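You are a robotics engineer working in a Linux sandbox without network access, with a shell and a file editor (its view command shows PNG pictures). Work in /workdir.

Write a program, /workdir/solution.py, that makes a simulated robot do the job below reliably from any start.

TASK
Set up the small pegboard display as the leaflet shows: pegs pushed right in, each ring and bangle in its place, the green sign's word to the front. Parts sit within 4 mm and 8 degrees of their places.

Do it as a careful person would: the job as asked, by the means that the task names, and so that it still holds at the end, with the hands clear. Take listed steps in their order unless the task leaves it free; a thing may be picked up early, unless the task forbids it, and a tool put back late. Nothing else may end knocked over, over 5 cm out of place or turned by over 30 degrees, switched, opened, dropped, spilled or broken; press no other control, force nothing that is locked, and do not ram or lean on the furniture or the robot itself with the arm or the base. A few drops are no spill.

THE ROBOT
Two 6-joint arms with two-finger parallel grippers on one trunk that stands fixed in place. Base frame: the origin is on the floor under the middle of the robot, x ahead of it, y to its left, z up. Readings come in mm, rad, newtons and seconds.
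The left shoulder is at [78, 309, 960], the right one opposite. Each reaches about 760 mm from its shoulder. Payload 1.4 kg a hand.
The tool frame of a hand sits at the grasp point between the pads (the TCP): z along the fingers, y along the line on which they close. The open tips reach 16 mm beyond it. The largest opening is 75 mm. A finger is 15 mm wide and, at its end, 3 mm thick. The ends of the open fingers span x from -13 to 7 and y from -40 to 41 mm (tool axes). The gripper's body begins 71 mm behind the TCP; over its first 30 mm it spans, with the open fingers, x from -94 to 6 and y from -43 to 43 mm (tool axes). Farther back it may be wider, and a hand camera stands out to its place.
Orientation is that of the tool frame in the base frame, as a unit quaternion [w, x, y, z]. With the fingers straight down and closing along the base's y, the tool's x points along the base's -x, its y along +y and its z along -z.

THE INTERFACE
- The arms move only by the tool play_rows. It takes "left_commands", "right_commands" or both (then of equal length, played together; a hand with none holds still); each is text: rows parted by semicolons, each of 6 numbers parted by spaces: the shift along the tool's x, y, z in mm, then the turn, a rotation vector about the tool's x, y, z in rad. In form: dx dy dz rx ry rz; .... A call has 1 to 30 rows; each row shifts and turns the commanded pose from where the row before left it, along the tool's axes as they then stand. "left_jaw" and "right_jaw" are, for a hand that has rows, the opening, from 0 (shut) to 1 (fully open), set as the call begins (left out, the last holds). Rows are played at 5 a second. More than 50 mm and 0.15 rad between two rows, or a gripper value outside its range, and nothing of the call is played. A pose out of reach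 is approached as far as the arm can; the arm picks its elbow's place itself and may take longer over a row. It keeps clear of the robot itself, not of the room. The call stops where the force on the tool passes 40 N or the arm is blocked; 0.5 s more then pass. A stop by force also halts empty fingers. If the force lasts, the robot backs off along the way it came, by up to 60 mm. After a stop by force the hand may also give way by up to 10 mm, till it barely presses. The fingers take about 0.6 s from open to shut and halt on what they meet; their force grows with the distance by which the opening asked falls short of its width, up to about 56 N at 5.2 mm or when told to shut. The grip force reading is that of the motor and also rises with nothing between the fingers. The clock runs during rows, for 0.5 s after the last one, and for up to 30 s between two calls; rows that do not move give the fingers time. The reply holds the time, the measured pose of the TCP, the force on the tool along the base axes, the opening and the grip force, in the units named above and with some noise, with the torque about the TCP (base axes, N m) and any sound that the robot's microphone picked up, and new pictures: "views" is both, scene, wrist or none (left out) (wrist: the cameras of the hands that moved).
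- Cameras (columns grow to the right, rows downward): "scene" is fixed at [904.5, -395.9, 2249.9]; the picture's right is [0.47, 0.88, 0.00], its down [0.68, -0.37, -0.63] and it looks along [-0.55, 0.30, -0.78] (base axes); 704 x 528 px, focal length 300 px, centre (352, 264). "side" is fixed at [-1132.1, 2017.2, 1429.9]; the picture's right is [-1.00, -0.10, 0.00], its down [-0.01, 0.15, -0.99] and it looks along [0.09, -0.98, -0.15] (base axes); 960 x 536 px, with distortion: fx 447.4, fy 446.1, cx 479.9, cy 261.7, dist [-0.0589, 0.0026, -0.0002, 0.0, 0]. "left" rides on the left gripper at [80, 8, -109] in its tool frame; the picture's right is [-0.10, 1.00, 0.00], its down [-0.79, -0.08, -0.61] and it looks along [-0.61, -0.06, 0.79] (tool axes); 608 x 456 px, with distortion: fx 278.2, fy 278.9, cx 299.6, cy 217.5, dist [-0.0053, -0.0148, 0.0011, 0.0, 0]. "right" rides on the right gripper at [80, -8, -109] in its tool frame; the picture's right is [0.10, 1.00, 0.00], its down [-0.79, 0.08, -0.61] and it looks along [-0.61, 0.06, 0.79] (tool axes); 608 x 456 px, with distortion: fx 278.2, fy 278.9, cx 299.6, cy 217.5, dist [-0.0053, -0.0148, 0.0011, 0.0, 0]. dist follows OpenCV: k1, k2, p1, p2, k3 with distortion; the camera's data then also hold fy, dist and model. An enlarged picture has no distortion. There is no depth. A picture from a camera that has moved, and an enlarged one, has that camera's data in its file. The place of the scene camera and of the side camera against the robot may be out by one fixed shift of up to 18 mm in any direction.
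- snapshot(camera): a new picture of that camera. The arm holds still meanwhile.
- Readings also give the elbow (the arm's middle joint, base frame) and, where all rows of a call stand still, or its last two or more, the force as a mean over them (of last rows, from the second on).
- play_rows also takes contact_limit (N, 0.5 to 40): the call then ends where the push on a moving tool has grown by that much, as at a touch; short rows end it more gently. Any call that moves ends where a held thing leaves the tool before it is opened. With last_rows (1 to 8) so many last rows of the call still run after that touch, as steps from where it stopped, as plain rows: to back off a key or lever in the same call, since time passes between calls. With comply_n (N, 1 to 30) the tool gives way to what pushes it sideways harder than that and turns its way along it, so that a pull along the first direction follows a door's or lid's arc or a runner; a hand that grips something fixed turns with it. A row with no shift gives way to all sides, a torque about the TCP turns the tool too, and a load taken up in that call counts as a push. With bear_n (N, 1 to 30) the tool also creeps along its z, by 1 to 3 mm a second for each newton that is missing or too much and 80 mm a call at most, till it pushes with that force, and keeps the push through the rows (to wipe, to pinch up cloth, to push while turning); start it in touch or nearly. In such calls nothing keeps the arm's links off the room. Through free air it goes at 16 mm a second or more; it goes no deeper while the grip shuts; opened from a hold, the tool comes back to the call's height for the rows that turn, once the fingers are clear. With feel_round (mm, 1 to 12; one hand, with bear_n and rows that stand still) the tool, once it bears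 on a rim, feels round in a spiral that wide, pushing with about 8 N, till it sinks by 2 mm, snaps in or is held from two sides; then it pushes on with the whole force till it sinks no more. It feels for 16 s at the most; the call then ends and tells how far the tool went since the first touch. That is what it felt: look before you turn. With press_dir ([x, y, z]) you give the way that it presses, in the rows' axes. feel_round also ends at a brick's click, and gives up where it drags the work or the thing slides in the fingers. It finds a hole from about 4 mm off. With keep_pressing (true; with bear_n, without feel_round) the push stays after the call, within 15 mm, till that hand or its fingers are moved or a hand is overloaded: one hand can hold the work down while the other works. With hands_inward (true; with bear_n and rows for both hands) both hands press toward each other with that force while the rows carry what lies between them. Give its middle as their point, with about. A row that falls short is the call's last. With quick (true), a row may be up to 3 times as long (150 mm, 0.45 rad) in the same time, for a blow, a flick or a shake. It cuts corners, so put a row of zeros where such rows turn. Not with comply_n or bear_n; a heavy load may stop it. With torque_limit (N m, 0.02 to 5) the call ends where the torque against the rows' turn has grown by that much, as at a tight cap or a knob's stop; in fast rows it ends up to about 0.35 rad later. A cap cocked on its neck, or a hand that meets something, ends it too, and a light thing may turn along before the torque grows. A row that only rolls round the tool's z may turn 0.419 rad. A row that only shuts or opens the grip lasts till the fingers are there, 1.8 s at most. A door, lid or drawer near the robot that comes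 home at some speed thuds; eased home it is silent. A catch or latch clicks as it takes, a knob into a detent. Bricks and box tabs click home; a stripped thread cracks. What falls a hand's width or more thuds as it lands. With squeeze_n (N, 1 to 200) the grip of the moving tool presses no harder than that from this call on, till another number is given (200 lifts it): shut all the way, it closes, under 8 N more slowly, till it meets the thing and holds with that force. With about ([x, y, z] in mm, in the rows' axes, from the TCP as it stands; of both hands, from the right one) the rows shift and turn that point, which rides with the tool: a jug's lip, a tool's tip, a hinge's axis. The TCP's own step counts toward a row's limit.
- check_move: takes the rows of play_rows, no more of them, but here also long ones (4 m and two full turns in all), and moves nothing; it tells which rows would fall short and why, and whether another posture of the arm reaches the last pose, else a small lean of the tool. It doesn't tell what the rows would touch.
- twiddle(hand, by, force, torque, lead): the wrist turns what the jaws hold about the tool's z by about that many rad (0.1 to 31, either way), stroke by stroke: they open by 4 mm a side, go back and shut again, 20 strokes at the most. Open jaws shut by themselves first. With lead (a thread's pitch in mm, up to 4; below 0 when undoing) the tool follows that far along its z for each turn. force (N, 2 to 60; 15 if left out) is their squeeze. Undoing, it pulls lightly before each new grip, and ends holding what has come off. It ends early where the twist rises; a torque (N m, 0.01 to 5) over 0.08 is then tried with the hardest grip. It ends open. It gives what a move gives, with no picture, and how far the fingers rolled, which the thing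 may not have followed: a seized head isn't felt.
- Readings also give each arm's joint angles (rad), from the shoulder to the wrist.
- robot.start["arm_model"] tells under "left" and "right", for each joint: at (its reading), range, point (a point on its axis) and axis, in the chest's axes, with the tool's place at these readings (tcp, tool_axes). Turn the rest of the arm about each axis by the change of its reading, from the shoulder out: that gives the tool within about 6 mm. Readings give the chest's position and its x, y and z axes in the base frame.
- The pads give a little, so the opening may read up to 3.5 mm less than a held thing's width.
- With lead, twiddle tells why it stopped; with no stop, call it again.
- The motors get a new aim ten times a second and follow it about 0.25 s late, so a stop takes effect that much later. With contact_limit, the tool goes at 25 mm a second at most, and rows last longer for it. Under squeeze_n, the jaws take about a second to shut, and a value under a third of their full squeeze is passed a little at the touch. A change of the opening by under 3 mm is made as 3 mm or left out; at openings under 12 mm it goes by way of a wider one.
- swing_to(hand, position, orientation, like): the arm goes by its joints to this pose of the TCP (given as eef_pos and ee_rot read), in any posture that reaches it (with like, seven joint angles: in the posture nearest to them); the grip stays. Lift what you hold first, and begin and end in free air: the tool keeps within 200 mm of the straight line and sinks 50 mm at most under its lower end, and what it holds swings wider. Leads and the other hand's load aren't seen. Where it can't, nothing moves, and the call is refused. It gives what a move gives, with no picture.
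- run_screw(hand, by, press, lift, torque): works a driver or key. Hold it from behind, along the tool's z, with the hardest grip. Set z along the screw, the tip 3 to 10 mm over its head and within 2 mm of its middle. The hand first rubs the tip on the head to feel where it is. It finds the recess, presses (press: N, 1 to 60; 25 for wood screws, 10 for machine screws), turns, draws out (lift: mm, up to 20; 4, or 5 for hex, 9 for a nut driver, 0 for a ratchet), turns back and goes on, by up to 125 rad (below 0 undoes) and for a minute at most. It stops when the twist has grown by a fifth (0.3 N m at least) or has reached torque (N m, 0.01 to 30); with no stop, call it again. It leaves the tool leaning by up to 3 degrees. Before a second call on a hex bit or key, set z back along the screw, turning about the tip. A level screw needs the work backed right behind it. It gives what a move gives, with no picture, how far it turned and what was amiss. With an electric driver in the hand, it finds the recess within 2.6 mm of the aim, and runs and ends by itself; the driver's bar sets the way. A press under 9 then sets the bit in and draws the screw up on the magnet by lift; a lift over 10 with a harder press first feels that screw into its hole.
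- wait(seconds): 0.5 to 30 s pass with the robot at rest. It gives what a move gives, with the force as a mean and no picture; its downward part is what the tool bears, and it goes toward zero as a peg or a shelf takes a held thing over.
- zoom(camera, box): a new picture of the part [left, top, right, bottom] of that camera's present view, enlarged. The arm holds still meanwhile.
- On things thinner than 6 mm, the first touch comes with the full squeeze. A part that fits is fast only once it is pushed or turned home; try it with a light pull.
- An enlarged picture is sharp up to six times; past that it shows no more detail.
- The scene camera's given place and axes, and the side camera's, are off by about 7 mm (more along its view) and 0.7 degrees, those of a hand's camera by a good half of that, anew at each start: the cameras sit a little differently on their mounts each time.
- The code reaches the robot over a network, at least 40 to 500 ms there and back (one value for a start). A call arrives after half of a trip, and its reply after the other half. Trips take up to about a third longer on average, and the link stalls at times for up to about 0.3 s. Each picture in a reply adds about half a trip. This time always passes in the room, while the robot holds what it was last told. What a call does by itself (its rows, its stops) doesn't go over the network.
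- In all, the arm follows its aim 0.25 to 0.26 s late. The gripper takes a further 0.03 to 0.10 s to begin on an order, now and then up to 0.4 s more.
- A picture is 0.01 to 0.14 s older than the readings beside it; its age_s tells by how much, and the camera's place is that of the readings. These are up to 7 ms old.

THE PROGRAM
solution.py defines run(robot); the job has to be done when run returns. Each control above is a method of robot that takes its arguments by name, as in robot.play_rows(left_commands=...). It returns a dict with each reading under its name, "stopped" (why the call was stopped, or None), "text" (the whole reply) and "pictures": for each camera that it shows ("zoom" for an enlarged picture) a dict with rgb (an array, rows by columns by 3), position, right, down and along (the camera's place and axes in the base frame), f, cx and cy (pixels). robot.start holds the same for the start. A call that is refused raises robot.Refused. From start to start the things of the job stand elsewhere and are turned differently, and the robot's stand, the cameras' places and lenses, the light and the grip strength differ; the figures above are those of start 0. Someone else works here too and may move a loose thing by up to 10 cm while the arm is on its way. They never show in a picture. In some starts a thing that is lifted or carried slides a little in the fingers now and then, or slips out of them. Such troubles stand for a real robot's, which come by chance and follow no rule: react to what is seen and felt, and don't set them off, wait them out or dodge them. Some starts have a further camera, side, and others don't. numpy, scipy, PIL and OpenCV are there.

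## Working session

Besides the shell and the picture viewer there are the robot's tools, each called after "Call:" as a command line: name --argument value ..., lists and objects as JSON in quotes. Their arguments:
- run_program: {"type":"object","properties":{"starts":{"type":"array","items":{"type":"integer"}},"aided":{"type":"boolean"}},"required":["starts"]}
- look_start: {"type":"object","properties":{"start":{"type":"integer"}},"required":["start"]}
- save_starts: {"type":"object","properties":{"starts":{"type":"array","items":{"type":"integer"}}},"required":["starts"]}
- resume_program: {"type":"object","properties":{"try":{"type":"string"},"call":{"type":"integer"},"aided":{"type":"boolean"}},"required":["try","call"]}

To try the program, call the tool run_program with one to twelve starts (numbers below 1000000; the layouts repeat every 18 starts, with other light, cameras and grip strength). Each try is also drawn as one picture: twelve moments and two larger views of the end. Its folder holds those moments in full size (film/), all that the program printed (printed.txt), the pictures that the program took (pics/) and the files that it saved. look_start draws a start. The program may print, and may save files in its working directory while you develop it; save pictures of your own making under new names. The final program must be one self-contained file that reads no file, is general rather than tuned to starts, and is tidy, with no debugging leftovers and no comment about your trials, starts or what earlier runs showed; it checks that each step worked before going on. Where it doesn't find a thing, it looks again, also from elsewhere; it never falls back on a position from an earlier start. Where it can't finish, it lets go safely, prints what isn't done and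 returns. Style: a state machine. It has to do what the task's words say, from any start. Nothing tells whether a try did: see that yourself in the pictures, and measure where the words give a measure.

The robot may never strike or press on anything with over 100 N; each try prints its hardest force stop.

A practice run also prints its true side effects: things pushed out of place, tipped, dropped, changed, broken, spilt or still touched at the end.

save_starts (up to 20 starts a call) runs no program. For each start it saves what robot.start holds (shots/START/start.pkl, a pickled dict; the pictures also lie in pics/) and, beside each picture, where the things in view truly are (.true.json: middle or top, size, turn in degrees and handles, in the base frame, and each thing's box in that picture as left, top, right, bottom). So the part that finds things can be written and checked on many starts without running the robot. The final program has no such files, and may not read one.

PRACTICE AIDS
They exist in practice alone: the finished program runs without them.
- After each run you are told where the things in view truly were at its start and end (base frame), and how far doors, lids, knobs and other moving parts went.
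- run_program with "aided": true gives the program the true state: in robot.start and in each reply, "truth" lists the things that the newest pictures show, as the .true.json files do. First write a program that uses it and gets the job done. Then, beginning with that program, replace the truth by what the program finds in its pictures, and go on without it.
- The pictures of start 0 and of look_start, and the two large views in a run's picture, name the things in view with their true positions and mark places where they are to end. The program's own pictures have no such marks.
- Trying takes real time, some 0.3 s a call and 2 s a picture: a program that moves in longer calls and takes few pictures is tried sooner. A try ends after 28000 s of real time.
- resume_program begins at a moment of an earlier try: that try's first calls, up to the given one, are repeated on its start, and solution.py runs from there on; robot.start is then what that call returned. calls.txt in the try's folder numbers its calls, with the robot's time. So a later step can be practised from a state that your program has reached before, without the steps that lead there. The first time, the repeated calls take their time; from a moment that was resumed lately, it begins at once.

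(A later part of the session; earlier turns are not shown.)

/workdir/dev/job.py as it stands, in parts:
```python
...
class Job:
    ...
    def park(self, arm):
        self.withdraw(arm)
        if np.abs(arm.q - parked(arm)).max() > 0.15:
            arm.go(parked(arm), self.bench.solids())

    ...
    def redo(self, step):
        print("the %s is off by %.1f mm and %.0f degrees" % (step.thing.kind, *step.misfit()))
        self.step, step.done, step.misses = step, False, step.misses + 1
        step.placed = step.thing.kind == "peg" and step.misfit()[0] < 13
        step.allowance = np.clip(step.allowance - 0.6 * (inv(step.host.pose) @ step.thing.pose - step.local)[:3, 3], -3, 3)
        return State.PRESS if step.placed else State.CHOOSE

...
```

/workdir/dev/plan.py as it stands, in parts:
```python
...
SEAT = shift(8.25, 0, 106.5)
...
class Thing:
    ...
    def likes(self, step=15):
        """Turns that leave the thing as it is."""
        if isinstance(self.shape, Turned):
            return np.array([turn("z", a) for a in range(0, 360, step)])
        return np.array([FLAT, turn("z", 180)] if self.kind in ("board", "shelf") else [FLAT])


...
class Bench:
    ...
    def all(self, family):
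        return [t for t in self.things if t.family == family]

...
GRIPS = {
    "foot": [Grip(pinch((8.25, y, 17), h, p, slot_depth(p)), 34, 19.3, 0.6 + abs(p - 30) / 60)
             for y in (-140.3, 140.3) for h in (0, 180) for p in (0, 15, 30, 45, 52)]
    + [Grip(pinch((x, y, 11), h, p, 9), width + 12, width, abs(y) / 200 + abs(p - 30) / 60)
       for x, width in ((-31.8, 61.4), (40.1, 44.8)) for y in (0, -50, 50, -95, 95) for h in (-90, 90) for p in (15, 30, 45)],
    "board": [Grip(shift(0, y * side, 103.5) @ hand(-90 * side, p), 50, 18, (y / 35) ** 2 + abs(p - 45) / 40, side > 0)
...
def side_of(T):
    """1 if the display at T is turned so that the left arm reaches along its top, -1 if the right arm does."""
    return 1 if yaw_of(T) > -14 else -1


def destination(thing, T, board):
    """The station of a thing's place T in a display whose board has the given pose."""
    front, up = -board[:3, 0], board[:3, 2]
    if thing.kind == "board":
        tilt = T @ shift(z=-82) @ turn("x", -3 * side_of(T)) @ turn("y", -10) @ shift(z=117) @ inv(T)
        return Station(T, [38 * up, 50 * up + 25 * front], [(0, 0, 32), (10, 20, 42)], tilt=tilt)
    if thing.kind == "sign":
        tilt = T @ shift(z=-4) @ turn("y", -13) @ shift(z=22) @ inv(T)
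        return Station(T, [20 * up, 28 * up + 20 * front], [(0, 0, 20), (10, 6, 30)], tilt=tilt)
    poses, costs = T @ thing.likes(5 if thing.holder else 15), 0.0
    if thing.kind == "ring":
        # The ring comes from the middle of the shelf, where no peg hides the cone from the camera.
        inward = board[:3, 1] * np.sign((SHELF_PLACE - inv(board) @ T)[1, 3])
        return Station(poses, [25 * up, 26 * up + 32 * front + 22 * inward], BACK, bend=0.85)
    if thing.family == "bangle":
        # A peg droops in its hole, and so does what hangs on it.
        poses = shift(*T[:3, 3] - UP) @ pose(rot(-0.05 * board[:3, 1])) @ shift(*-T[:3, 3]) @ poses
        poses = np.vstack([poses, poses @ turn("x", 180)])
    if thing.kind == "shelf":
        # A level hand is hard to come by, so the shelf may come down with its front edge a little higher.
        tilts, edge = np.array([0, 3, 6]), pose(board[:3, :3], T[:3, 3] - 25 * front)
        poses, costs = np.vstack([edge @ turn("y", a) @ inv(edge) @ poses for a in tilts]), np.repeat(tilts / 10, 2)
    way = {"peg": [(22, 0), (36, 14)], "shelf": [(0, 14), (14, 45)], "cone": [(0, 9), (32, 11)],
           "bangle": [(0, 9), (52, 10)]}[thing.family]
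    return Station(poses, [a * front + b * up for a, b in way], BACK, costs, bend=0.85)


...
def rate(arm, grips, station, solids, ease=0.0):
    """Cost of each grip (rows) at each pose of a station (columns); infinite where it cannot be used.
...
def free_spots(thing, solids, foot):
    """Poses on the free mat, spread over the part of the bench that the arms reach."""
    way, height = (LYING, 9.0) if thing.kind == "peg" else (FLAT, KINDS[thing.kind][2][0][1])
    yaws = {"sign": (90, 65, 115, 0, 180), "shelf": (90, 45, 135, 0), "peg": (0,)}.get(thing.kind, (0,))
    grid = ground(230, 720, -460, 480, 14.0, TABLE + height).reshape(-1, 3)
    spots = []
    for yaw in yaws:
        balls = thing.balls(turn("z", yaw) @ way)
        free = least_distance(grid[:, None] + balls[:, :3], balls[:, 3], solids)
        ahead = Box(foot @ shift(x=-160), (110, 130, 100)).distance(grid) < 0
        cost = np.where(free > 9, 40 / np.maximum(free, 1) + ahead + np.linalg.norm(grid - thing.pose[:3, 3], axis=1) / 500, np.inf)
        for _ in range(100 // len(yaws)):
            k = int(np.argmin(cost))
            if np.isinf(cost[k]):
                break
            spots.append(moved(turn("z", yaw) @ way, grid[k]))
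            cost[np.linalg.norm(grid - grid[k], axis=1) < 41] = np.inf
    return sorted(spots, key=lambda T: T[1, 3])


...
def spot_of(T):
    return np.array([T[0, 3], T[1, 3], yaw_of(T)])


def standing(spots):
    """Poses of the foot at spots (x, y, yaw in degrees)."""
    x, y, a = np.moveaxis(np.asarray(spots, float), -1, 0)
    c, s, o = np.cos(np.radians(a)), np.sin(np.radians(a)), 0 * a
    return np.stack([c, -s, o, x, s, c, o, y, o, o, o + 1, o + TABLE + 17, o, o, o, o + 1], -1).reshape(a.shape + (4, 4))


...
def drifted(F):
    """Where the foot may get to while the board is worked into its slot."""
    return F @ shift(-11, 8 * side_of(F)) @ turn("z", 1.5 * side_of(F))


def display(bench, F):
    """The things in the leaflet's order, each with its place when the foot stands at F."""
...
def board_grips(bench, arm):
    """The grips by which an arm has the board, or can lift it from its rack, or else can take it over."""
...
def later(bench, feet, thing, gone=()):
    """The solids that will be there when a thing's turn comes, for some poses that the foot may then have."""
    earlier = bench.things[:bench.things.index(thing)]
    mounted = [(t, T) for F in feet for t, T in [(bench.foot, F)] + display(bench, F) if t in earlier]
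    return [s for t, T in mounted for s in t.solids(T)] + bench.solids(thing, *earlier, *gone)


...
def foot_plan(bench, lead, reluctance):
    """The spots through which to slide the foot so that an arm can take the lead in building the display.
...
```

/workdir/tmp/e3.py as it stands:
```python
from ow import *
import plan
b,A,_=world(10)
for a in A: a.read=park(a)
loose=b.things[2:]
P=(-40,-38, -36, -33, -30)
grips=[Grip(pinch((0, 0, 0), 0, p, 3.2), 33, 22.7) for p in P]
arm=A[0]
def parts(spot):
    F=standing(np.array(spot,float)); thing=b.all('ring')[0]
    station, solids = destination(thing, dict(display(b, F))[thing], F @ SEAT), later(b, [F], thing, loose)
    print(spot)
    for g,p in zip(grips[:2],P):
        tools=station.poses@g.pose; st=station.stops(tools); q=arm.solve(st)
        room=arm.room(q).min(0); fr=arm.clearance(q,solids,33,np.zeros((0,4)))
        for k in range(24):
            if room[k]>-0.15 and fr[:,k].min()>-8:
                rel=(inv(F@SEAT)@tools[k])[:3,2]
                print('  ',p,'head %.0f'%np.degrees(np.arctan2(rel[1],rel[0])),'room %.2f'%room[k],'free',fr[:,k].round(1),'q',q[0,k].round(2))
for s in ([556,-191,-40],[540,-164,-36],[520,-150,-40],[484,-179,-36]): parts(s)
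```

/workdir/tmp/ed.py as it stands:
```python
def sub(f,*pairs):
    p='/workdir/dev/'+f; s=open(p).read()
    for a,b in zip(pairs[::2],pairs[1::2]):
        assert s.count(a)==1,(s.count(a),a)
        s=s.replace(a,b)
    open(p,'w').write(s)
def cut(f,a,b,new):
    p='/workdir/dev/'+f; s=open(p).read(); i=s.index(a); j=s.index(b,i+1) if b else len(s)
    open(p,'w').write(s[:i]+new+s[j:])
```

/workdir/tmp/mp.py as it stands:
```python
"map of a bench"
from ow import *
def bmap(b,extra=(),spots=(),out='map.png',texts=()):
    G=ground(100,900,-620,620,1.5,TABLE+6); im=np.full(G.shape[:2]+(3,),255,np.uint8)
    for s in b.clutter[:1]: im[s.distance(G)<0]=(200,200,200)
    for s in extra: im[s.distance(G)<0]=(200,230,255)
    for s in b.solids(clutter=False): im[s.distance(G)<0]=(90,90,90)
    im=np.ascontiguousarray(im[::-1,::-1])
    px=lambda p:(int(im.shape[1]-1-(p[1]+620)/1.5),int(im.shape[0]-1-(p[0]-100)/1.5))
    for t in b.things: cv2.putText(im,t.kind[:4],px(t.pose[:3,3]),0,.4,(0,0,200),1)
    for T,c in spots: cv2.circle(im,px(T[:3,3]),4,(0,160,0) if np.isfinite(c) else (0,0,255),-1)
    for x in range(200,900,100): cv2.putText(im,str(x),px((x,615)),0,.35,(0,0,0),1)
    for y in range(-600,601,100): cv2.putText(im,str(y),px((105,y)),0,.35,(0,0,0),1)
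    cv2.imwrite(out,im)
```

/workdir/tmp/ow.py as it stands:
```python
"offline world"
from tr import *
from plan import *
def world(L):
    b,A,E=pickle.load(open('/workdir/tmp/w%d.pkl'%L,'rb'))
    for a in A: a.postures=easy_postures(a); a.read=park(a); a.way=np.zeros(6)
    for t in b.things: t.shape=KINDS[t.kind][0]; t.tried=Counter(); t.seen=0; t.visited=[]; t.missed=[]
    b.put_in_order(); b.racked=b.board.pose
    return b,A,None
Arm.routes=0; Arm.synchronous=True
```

```bash
cd /workdir/tmp; export OMP_NUM_THREADS=1 OPENBLAS_NUM_THREADS=1; sed -i 's/^arm=A\[0\]/arm=A[1]/; s/room\[k\]>-0.15 and fr\[:,k\].min()>-8/room[k]>-0.12 and fr[:,k].min()>-5/' e3.py; python e3.py; sed -n 540,570p ../runs/072_start136/log.txt | cut -c1-150
```

```text
[556, -191, -40]
   -40 head -0 room 0.07 free [ 2.7 15.1  1.4  1.5 21.6] q [ 0.59  1.03  1.02  0.88  2.23 -1.93]
   -38 head -0 room 0.07 free [ 2.6 12.8 -0.3  0.  20.2] q [ 0.58  1.04  0.99  0.91  2.19 -1.93]
[540, -164, -36]
   -40 head -0 room 0.07 free [ 2.7 15.1  1.4  1.5 21.6] q [ 0.66  0.98  1.12  0.83  2.22 -1.94]
   -38 head -0 room 0.07 free [ 2.6 12.8 -0.3  0.  20.2] q [ 0.65  0.98  1.09  0.86  2.19 -1.93]
[520, -150, -40]
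   -40 head -0 room 0.21 free [ 2.7 15.1  1.4  1.5 21.6] q [ 0.7   1.04  1.    0.97  2.24 -1.8 ]
   -38 head -0 room 0.21 free [ 2.6 12.8 -0.3  0.  20.2] q [ 0.69  1.04  0.98  1.    2.21 -1.8 ]
[484, -179, -36]
   -40 head -15 room 0.12 free [ 2.7 17.4  7.2  7.5 15. ] q [ 0.71  0.99  1.09  1.11  2.26 -1.53]
   -40 head -0 room 0.13 free [ 2.7 15.1  1.4  1.5 21.6] q [ 0.71  0.78  1.49  0.69  2.23 -1.87]
   -38 head -15 room 0.11 free [ 2.6 16.5  6.3  6.6 13.6] q [ 0.71  0.98  1.08  1.11  2.22 -1.54]
   -38 head -0 room 0.13 free [ 2.6 12.8 -0.3  0.  20.2] q [ 0.7   0.77  1.48  0.72  2.2  -1.88]
[1177]   sight board   sup 0.89/1.00 n 105 d [-0.3  1.6  0.2] [-0.1  0.1  0.4] err [ 1.5  1.4 -1. ]
[1177]   sight shelf   sup 0.96/0.96 n 204 d [ 0.6 -0.3  0.4] [-0.4  0.2  0.2] err [ 0.4  1.6 -0.5]
[1177]   sight cone   sup 0.96/0.96 n 82 d [ 0.2 -1.5  0.5] [1.  0.6 0. ] err [ 1.   1.9 -0.4]
[1177]   misfit 1.0 mm 0.0 deg [1. 0. 0.]
[1177] CHOOSE cone 1837s
[1177] PICK ring 1837s
[1182]   sight ring   sup 0.99/0.99 n 137 d [-0.5 -0.9  0.2] [0. 0. 0.] err [ 1.5  0.1 -0.1]
[1185]   sight ring   sup 0.96/0.96 n 132 d [0.1 0.2 0.1] [-0.  -0.1 -0. ] err [ 1.6  0.2 -0.1]
[1187]   settle 0.72 in 1
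[1188]   grip right 21.1
[1190]   by right 8
[1190] CARRY ring 1854s
[1192]   sight ring held  sup 0.92/0.94 n 71 d [-0.2  0.6 -0.2] [-0.4  0.2  0.2] err [ 1.7 -0.   0.2]
[1192] PLACE ring 1856s
[1195]   sight ring held  sup 0.93/0.94 n 70 d [-0.5 -0.1  1.4] [ 0.5  1.2 -0.3] err [ 2.   1.3 -1.5]
[1198]   sight ring held  sup 0.96/0.96 n 73 d [ 0.2  0.1 -0.9] [-0.1 -1.5  0. ] err [ 1.7  1.4 -1.2]
[1200]   settle 1.24 in 2
[1202]   sight ring held  sup 0.93/0.93 n 72 d [ 0.1  0.  -0.1] [-0.  -0.1  0. ] err [ 1.7  1.9 -0.5]
[1208]   settle 0.77 in 5
[1211]   settle 0.39 in 3
[1217]   sight ring   sup 0.95/0.95 n 133 d [-0.3  0.3 -0.3] [ 0.2 -0.3  0. ] err [1.1 2.  0.2]
[1217] CHOOSE ring 1880s
[1217] PICK ring 1880s
[1221]   sight ring   sup 0.24/1.00 n 172 d [-0.1  0.1 -0.1] [-0. -0. -0.] err [0.9 2.1 0.1]
[1224]   sight ring   sup 0.78/0.92 n 169 d [-1.  -0.8 -0.9] [0.1 0.1 0.1] err [-0.1  1.4 -0.7]
[1229]   settle 8.83 in 4
[1230]   grip right 0.0
[1231]   TROUBLE the ring is not where it was ['pick']
[1231] RECOVER ring 1891s
[1233] SEARCH ring 1893s
[1243] CHOOSE ring 1907s
```

```bash
cd /workdir/tmp; export OMP_NUM_THREADS=1 OPENBLAS_NUM_THREADS=1; cat dryA.txt dryB.txt | grep -v "^   TROUBLE PICK purple" | cut -c1-420; cat > e1.py <<'EOF'
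from ed import *
sub('plan.py','''thing.likes(5 if thing.holder else 15), 0.0''','''thing.likes(5 if thing.holder or thing.kind == "ring" else 15), 0.0''')
EOF
python e1.py; python dry.py 10 | cut -c1-700
```

```text
L10 ~orange:r2[384,72] ~teal:r9[664,-334] ~pink:r8[538,-68] ~pink:l3[622,380] 
L0 ~shelf:l2[398,254] ~sign:l3[678,366] slide[531,95,32] board:l2 q1.5 shelf:l5 > cone:r6[454,2] cone:l3 q1.6 cone:r8[356,212] cone:l0 q1.4 ring:r8[356,198] ring:l0 q1.4 ring:r8[356,198] ring:l0 q1.2 orange:r6 teal:r0 pink:r0 purple:r9 sign:l3 q1.2 [611, 259] 98s 187MB
L1 slide[506,76,28] board:l2 q1.5 shelf:r11 > cone:r7[300,240] cone:l1 q1.7 cone:r7[300,240] cone:l0 q1.4 ring:r8[244,226] ring:l0 q1.4 ring:r8[244,226] ring:l0 q1.4 orange:l3 teal:r0 pink:l3 purple:l4 sign:l3 q1.3 [566, 247] 104s 224MB
L2 board:l3 q1.2 shelf:r6 > cone:l2 q1.5 cone:r6[258,142] cone:l1 q1.4 ring:r0 q1.2 ring:r7[272,128] ring:l0 q1.1 orange:l3 teal:r0 pink:r0 purple:r5[328,-110] purple:l3 sign:l4 q1 [539, 238] 85s 224MB
L3 ~cone:r12[566,-180] slide[597,155,28] board:l3 q1.1 shelf:l10 > cone:r6[328,170] cone:l2 q1.5 cone:r7[356,198] cone:l1 q1.4 ring:r8[328,170] ring:l0 q1.4 ring:r8[328,170] ring:l0 q1.3 orange:r7 teal:r7 pink:r1 purple:r0 sign:l14 q1 [588, 253] 102s 229MB
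L4 ~shelf:l2[580,338] ~sign:l2[356,184] slide[527,45,23] board:l2 q1.3 shelf:l10 > cone:r7[356,114] cone:l3 q1.5 cone:r7[425,-110] cone:l2 q1.3 ring:r8[454,-68] ring:l8[594,226] ring:l0 q1.4 ring:r8[356,114] ring:l2 q1.1 orange:r6 teal:r0 pink:r0 purple:r7[342,-208] purple:l4 sign:l3 q1.1 [642, 271] 134s 229MB
L28 ~orange:r2[384,72] ~teal:r9[664,-334] ~pink:r8[538,-68] ~pink:l3[622,380] 
L12 ~sign:l2[622,478] ~cone:r6[370,156] ~cone:r6[496,-166] slide[571,104,135] slide[532,103,32] board:l2 q1.4 shelf:l10 > cone:l2 q1.6 cone:r7[342,212] cone:l1 q1.5 ring:r8[328,156] ring:l0 q1.5 ring:r9[314,156] ring:l0 q1.3 orange:r2 teal:r0 pink:l3 purple:r9 sign:l3 q1.3 [628, 262] 109s 225MB
L8 ~cone:l10[230,128] ~cone:r7[622,-194] slide[533,74,27] board:l2 q1.4 shelf:l6 > cone:l2 q1.5 cone:r6[244,184] cone:l1 q1.4 ring:r7[244,170] ring:l0 q1.4 ring:r8[244,170] ring:l0 q1.2 orange:r6 teal:r6 pink:l3 purple:l4 sign:l22 q1 [589, 253] 120s 227MB
L9 slide[487,-45,9] board:l3 q1.2 shelf:r7 > cone:r7[328,212] cone:l2 q1.5 cone:r2 q1.8 ring:r0 q1.5 ring:r7[300,128] ring:l0 q1.1 orange:r5 teal:r0 pink:r0 purple:r2[370,-208] purple:l4 sign:l4 q1.1 [549, 241] 88s 227MB
L11 (PREPARE 15s) slide[478,-7,11] board:l2 q1.3 shelf:l2[257,240] shelf:r11 > cone:r7[258,268] cone:l2 q1.6 cone:r2 q1.7 ring:r0 q1.3 ring:r7[244,184] ring:l0 q1.4 orange:r5 teal:r0 pink:l3 purple:l4 sign:l4 q1.4 [545, 241] 98s 227MB
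L13 (PREPARE 15s) ~cone:l10[314,408] slide[541,102,31] board:l2 q1.4 shelf:l10 > cone:l1 q1.7 cone:r7[342,240] cone:l1 q1.4 ring:r9[342,240] ring:l0 q1.4 ring:r9[342,240] ring:l0 q1.2 orange:r2 teal:r6 pink:r1 purple:r0 sign:l3 q1.2 [568, 247] 104s 227MB
L10 ~orange:r2[384,72] ~teal:r7[398,-152] ~pink:r8[538,-68] ~pink:l3[622,380] ~purple:r9[664,-334] ~cone:r15[593,-348] ~ring:r7[370,2] ~ring:r10[440,114] slide[661,-89,-157] slide[661,-89,-74] slide[518,-227,-45] board:l7 (PICK 18s) > q1.7 shelf:l6 > cone:l7[594,44] cone:l7[482,128] cone:r0 q1.3 cone:r6[468,-110] cone:l7[482,-68] cone:l6[524,-40] cone:r6[370,-222] cone:l8[510,2] cone:l6[356,-40] cone:l5[384,156] cone:r7[468,-124] cone:l7[482,-68] cone:r5[524,-40] cone:r6[356,184] cone:l4[370,142] cone:l5[482,128] cone:r0 q1.5 ring:l7[524,-12] ring:r8[482,-96] ring:l8[482,-54] ring:r7[370,-12] ring:l7[370,-12] ring:l6[370,-12] ring:l8[538,-54] ring:r2[608,-250] ring:r0 q1.1 ring:r2 q1.7 orang
```

```bash
cd /workdir/tmp; export OMP_NUM_THREADS=1 OPENBLAS_NUM_THREADS=1; cat > e3.py <<'EOF'
from mp import *
import plan
b,A,_=world(10)
for a in A: a.read=park(a)
aw=plan.awkwardness
def spy(bench,arms,F,gone=()):
    v=aw(bench,arms,F,gone); L.append((round(float(v),1),spot_of(F).round().tolist(),len(gone))); return v
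plan.awkwardness=spy
L=[]
c=plan.foot_plan(b,A[1],0.6)
print(c and [x.round().tolist() for x in c]); print(sorted(L)[:12], sum(np.isfinite(v[0]) for v in L),len(L))
bmap(b,[Box(standing(c[-1]),FOOT.half)])
lead=A[1]; arms=[lead,lead.other]
hard = [b.board, b.shelf, *b.all("cone"), *b.all("ring"), b.all("bangle")[-1], b.sign]
loose=b.things[2:]
def parts(spot):
    F=standing(np.array(spot,float)); out=[]
    for thing in hard:
        grips, users, feet = [g for g in GRIPS[thing.family] if g.places], arms, [F, drifted(F)]
        if thing is b.board:
            users, feet = [arm for arm in arms if arm.sign == side_of(F)], [F]
            grips = board_grips(b, users[0])
        costs=[]
        for S in feet:
            station, solids = destination(thing, dict(display(b, S))[thing], S @ SEAT), later(b, [S], thing, loose)
            costs.append([rate(arm, grips, station, solids).min() for arm in users])
        out.append('%s %s'%(thing.kind,np.max(costs,0).round(1)))
    print(spot,' '.join(out))
for s in ([556,-191,-40],[540,-164,-36],[540,-180,-40],[520,-180,-40],[520,-160,-36],[520,-150,-40],[556,-180,-44]): parts(s)
EOF
python e3.py
```

```text
[[662.0, -89.0, -174.0], [662.0, -89.0, -24.0], [516.0, -224.0, -44.0]]
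[(7.6, [516.0, -224.0, -44.0], 7), (8.1, [508.0, -224.0, -44.0], 7), (8.2, [508.0, -209.0, -44.0], 7), (9.8, [508.0, -194.0, -44.0], 7), (12.0, [500.0, -179.0, -44.0], 7), (12.3, [524.0, -164.0, -40.0], 6), (15.0, [516.0, -149.0, -32.0], 6), (18.9, [508.0, -149.0, -32.0], 6), (19.9, [492.0, -164.0, -36.0], 7), (19.9, [500.0, -149.0, -36.0], 6), (inf, [476.0, -224.0, -28.0], 7), (inf, [492.0, -224.0, -40.0], 7)] 10 45
[556, -191, -40] board [0.5] shelf [1.4 1.6] cone [2.8 inf] cone [1.6 inf] ring [inf inf] ring [3.4 inf] purple [3.3 inf] sign [0.8 inf]
[540, -164, -36] board [0.5] shelf [1.4 1.9] cone [2.8 inf] cone [1.5 inf] ring [3.9 inf] ring [3.1 inf] purple [3.5 inf] sign [0.8 inf]
[540, -180, -40] board [0.5] shelf [1.5 1.8] cone [2.3 inf] cone [1.6 inf] ring [4.4 inf] ring [3.3 inf] purple [3.7 inf] sign [0.8 inf]
[520, -180, -40] board [0.5] shelf [1.8 1.9] cone [ 2. inf] cone [1.5 inf] ring [3.2 inf] ring [3.1 inf] purple [2.6 inf] sign [0.7 inf]
[520, -160, -36] board [0.5] shelf [1.5 2. ] cone [2.2 inf] cone [1.5 inf] ring [3.1 inf] ring [2.9 inf] purple [2.9 inf] sign [0.7 inf]
[520, -150, -40] board [0.4] shelf [2.1 2.2] cone [2.1 inf] cone [1.8 inf] ring [inf inf] ring [3.6 inf] purple [1.8 inf] sign [0.7 inf]
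[556, -180, -44] board [0.5] shelf [1.8 1.6] cone [inf inf] cone [ 2. inf] ring [inf inf] ring [6.2 inf] purple [1.8 inf] sign [0.8 inf]
```

View /workdir/tmp/map.png

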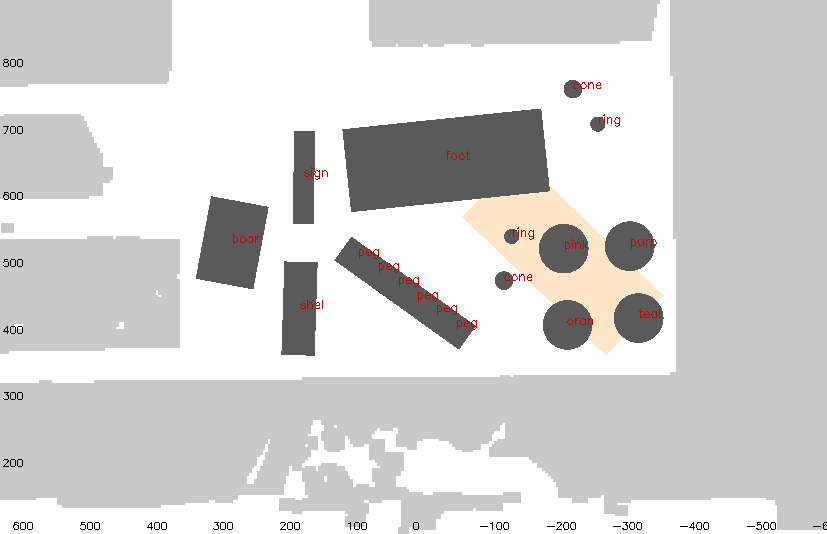

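```bash
cd /workdir/tmp; export OMP_NUM_THREADS=1 OPENBLAS_NUM_THREADS=1; cat > e1.py <<'EOF'
from ed import *
sub('plan.py','''        for _ in range(100 // len(yaws)):
''','''        spacing = min(41, np.sqrt(1.3 * np.isfinite(cost).sum() * len(yaws)) + 1)
        for _ in range(100 // len(yaws)):
''','''axis=1) < 41] = np.inf''','''axis=1) < spacing] = np.inf''')
EOF
python e1.py; python dry.py 10 | cut -c1-1000;  cat dryA.txt dryB.txt | grep -v "^   TROUBLE PICK purple" | cut -c1-420 | grep -v "^L\(0\|1\|2\|3\|4\|8\|9\|10\|11\|12\|13\|28\) "
```

```text
L10 ~orange:r2[384,72] ~teal:r7[398,-152] ~pink:r8[538,-68] ~pink:l8[594,394] ~purple:r9[664,-334] ~cone:r15[593,-348] ~ring:r7[370,2] ~ring:r10[440,114] slide[661,-89,-157] slide[661,-89,-74] slide[518,-227,-45] board:l7 > q1.7 shelf:l6 > cone:l7[510,-12] cone:r2 q1.3 cone:r6[468,-68] cone:r2 q1.4 ring:l7[496,-26] ring:l8[482,-82] ring:r8[538,-12] ring:l8[370,-12] ring:l7[496,-26] ring:r7[538,-54] ring:r8[482,-124] ring:r3 q1 ring:l7[370,-12] ring:r7[482,-68] ring:r8[468,-110] ring:l8[510,-12] ring:l8[538,-40] ring:r8[608,-264] ring:r8[468,-110] ring:r7[510,-68] ring:r7[370,-12] ring:l7[496,-26] ring:l8[454,114] ring:l6[370,-12] ring:l7[552,2] ring:l9[538,-40] ring:r8[608,-264] ring:r9[468,-68] ring:r6[370,-12] ring:l6[454,114] ring:l3[468,-110] ring:r3[510,-68] ring:r7[510,-12] ring:l8[552,2] ring:l9[538,-40] ring:r8[608,-264] ring:r9[468,-68] ring:r6[370,-12] ring:l7[454,114] ring:l5[454,114] ring:l6[370,-12] ring:l3[552,2] ring:l8[510,-12] ring:l2[510,170] ring:l1[440,170] ring:l0[
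L5 slide[541,14,17] board:l3 q1.1 shelf:l10 > cone:r7[328,170] cone:l1 q1.5 cone:r6[328,170] cone:l1 q1.3 ring:r8[328,170] ring:l0 q1.3 ring:r8[328,170] ring:l0 q1.1 orange:r6 teal:r0 pink:r0 purple:r0 sign:l4 q1 [564, 247] 104s 229MB
L6 (PREPARE 22s) slide[491,50,15] board:l2 q1.4 shelf:l0[300,44] shelf:r6 > cone:r6[300,184] cone:l2 q1.8 cone:r6[286,100] cone:l0 q1.7 ring:l0 q1.7 ring:r0 q1.3 orange:r6 teal:r0 pink:l3 purple:l4 sign:l3 q1.2 [544, 241] 159s 229MB
L7 (PREPARE 16s) ~cone:l6 (PICK 17s)[384,198] slide[499,-43,12] board:l3 q1.2 shelf:r6 > cone:l0 q1.5 cone:r6[258,156] cone:l1 q1.3 ring:r0 q1.3 ring:r7[272,156] ring:l0 q1.2 orange:r5 teal:r0 pink:l3 purple:r5 sign:l4 q1 [550, 241] 151s 248MB
L14 (PREPARE 19s) slide[540,59,20] board:l2 q1.2 shelf:l6 > cone:l9[328,436] cone:l2 q1.6 cone:l6[370,310] cone:l1 q1.4 ring:r8[286,184] ring:l0 q1.4 ring:r8[286,184] ring:l0 q1.3 orange:r6 teal:r6 pink:l3 purple:l4 sign:l4 q1.2 [562, 247] 117s 228MB
L15 (PREPARE 21s) slide[522,11,16] board:l3 q1.2 shelf:l5 > cone:r7[244,240] cone:l2 q1.4 cone:r6[230,156] cone:l1 q1.3 ring:r0[328,170] ring:l0 q1.4 ring:r7[258,156] ring:l0 q1.2 orange:r6 teal:r0 pink:l3 purple:r5 sign:l4 q1 [566, 247] 166s 228MB
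L16 (PREPARE 17s) ~cone:l6[440,44] slide[580,123,20] board:l7 q1.1 shelf:l10 > cone:l2 q1.6 cone:r7[328,156] cone:l0 q1.3 ring:r8[328,184] ring:l0 q1.5 ring:r8[328,184] ring:l0 q1.3 orange:r7 teal:r7 pink:l3 purple:l4 sign:l2[482,-96] sign:l4 q0.9 [591, 253] 142s 228MB
L17 ~shelf:r3[524,-208] ~sign:l3[370,44] slide[572,16,44] board:l3 q1.3 shelf:r10 > cone:r6[426,156] cone:l1 q1.4 cone:r11[426,156] cone:l1 q1.1 ring:r8[384,156] ring:l0 q1.4 ring:r10[524,-96] ring:r8[482,-110] ring:r7[384,156] ring:l7[426,156] ring:l8[496,-68] ring:r8[622,-264] ring:r8[552,-124] ring:r3[594,-306] ring:r7[552,-222] ring:r6[468,-124] ring:r7[412,114] ring:l8[370,156] ring:l7[468,240] ring:l6[468,240] 
```

```bash
cd /workdir; for r in runs/06[6-9]_* runs/07[0-2]_* runs/077_*; do echo "$(basename $r) $(grep -c . $r/calls.txt): $(grep -v '^ *$' $r/printed.txt | sed 's/ is not where it was/ lost/; s/the //g; s/ is off by/ off/; s/ mm and /\//; s/ degrees//' | cut -c1-60 | uniq -c | sed 's/^ *//; s/^1 //' | tr '\n' ';' | cut -c1-330)"; done; ls /workdir/*.png /workdir/tmp/*leaf* 2>/dev/null | head
```

```text
066_start111 232: pick: board lost;
067_start111 299: 4 place: board has not gone into slot;
068_start113 1045: place: cone does not come down to its place;5 check: no camera gets view that is needed;
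068_start114 1210: 5 pick: no hand can take sign;
068_start115 1383: slide: foot lost;place: teal has shifted in hand;teal off 0.8/11;pick: purple lost;
068_start116 1435: place: place of shelf has moved;pick: ring lost;cone off 1.4/5;cone off 0.8/6;
068_start117 1397: peg off 2.3/2;
068_start118 1308: pick: right arm was held up;place: orange lost;peg off 4.6/1;4 pick: no hand can take cone;
068_start119 1259: teal off 2.8/3;
068_start120 1521: 2 place: board has not gone into slot;recover: left arm was held up;pick: purple lost;
069_start114 1375: pick: sign lost;
070_start121 1488: pick: shelf lost;2 pick: left arm was held up;
070_start122 1504: 2 carry: peg cannot be set down;place: a peg does not find its hole;purple off 2.7/2;
070_start123 1355: place: a peg does not find its hole;pick: cone lost;
070_start124 1609: place: a peg does not find its hole;check: no camera gets view that is needed;
070_start125 1402: place: pink has shifted in hand;purple off 1.1/7;place: left arm was held up on its way;
070_start126 1600: pick: shelf lost;orange off 2.5/7;pink off 0.6/8;
070_start127 1255: pick: right arm was held up;2 place: cone does not come down to its place;
070_start128 1551: slide: foot lost;place: a peg does not find its hole;pink off 0.8/7;purple off 3.0/4;purple off 3.2/2;place: sign does not straddle board;
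071_start129 1449: place: ring does not come down to its place;place: place of ring has moved;place: ring does not come down to its place;ring off 3.0/3;check: cone lost;cone off 14.9/7;2 pick: ring lost;
071_start130 1659: place: cone does not come down to its place;2 place: ring does not come down to its place;purple off 3.0/9;
071_start131 781: 5 pick: cone lost;
071_start132 1262: place: board has not gone into slot;recover: left arm was held up;
071_start133 1561: pick: shelf lost;ring off 0.7/5;ring off 3.2/1;ring off 6.3/5;peg off 3.7/4;press: no hand gets at peg;shelf off 4.0/4;pick: cone lost;4 pick: no hand can take shelf;
071_start134 1584: pick: cone lost;place: a peg does not find its hole;ring off 1.0/4;pick: ring lost;
072_start135 1325: pick: ring lost;pick: orange lost;
072_start136 1345: 5 pick: ring lost;
072_start137 1326: peg off 4.1/4;orange off 2.9/4;teal off 2.8/2;
072_start138 1501: shelf off 4.0/4;
072_start139 370: 2 place: left arm refuses: row 1 steps farther than a row can;;recover: left arm was held up;place: left arm refuses: row 1 steps farther than a row can;;5 pick: no hand can take peg;
072_start140 1364: pick: left arm was held up;purple off 2.9/2;
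072_start141 1465: pick: ring lost;pink off 6.8/6;purple off 2.7/2;purple off 3.7/2;place: sign does not straddle board;
072_start142 1393: 
077_start143 1806: pick: ring lost;pink off 2.9/2;pick: sign lost;
077_start144 829: place: cone does not come down to its place;4 place: cone lost;
077_start145 1298: 
077_start146 1215: pick: cone lost;
077_start147 1540: orange off 3.5/3;
077_start148 1800: cone off 1.4/6;pink off 1.1/7;purple off 3.8/4;purple off 3.1/2;purple off 3.3/3;
077_start149 1505: pick: ring lost;teal off 3.8/5;
077_start150 1434: pick: cone lost;
```

```bash
cd /workdir; find . -iname "*leaf*" -o -iname "*zoom*" -not -path "./runs/0[1-9]*" | head
```

```text
./runs/013_start21/z02_leaflet.png
./runs/003_start8/pics/005_zoom.png
```

View /workdir/runs/013_start21/z02_leaflet.png

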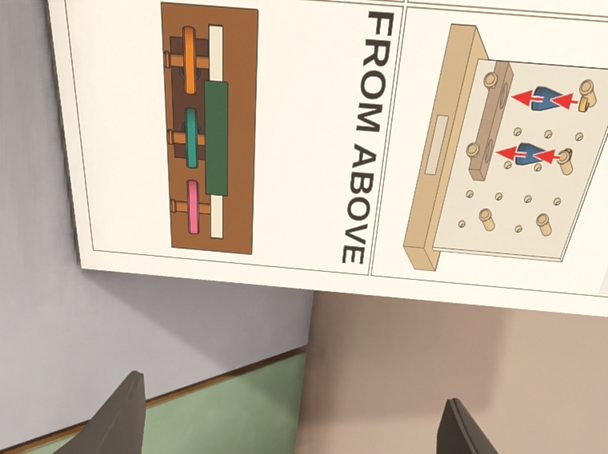

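```bash
cd /workdir/tmp; export OMP_NUM_THREADS=1 OPENBLAS_NUM_THREADS=1; pkill -f dry.py; cat > e1.py <<'EOF'
from ed import *
sub('plan.py','''[25 * up, 26 * up + 32 * front + 22 * inward]''','''[23.5 * up, 25 * up + 32 * front + 22 * inward]''')
EOF
python e1.py; (python dry.py 10 > d1.txt &  python dry.py 17 35 > d2.txt; wait); cut -c1-1100 d1.txt d2.txt
```

```text
L10 ~orange:r2[384,72] ~teal:r7[398,-152] ~pink:r8[538,-68] ~pink:l8[594,394] ~purple:r9[664,-334] ~cone:r15[593,-348] ~ring:r7[370,2] ~ring:r10[440,114] slide[661,-89,-157] slide[661,-89,-74] slide[518,-227,-45] board:l7 > q1.7 shelf:l6 > cone:l7[510,-12] cone:r2 q1.3 cone:r6[468,-68] cone:r2 q1.4 ring:l7[496,-26] ring:l8[482,-82] ring:r8[538,-12] ring:l8[370,-12] ring:l7[496,-26] ring:r7[538,-54] ring:r8[482,-124] ring:r3 q1 ring:l7[370,-12] ring:r7[482,-68] ring:r8[468,-110] ring:l8[510,-12] ring:l8[538,-40] ring:r8[608,-264] ring:r8[468,-110] ring:r7[510,-68] ring:r7[370,-12] ring:l7[496,-26] ring:l8[454,114] ring:l6[370,-12] ring:l7[552,2] ring:l9[538,-40] ring:r8[608,-264] ring:r9[468,-68] ring:r6[370,-12] ring:l6[454,114] ring:l3[468,-110] ring:r3[510,-68] ring:r7[510,-12] ring:l8[552,2] ring:l9[538,-40] ring:r8[608,-264] ring:r9[468,-68] ring:r6[370,-12] ring:l7[454,114] ring:l5[454,114] ring:l6[370,-12] ring:l3[552,2] ring:l8[510,-12] ring:l2[510,170] ring:l1[440,170] ring:l0[440,170] ring:l0[440,170] ring:l1[468,-110] ring:r5[468,-110] ring:r7[510,-68] ring:r7[608,-264] rin
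L17 ~shelf:l2[412,170] ~sign:l3[650,324] slide[571,16,44] board:l3 q1.3 shelf:r11 > cone:r6[384,114] cone:l0 q1.4 cone:r9[412,142] cone:l0 q0.9 ring:r8[384,114] ring:l0 q1.4 ring:r10[496,-110] ring:r0 q1.1 orange:r5 teal:r0 pink:r1 purple:r0 sign:l13 q1.1 [606, 259] 103s 184MB
L35 ~shelf:l2[412,170] ~sign:l3[650,324] ~peg:r3[426,-334] slide[564,17,44] board:l3 q1.4 shelf:r11 > cone:r6[384,128] cone:l0 q1.3 cone:r9[412,156] cone:l1 q1.1 ring:r8[384,128] ring:l0 q1.4 ring:r10[412,156] ring:l8[384,128] ring:l7[384,128] ring:r7[370,100] ring:r8[384,128] ring:l7[384,128] ring:r7[370,100] ring:l8[398,156] ring:r8[370,100] ring:l7[398,156] ring:l8[370,100] ring:r6[370,100] ring:r7[398,156] ring:r8[398,156] ring:l5[370,100] ring:l7[398,156] ring:l8[454,198] ring:l6[370,170] ring:l6[384,16] ring:r3[468,-152] ring:r6[370,-68] ring:r5[454,-208] ring:r7[384,58] ring:r8[510,-166] ring:r2[370,-26] ring:l6[426,226] ring:l5[468,212] ring:l7[468,212] ring:l9[468,212] ring:l6[468,212] ring:l4[468,212] ring:l8[468,212] ring:l7[370,170] ring:l3[370,86] ring:r6[454,-348] ring:r3[510,-208] ring:r7[552,-222] ring:r9[412,156] ring:l3[412,156] ring:l2[412,156] ring:l3[370,170] ring:l4[370,86] ring:r8[482,-110] ring:r0 q1.2 orange:r5 teal:r0 pink:r1 purple:r0[398,-320] purple:r0 sign:l13 q1.2 [1370, 523] 354s 185MB
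```

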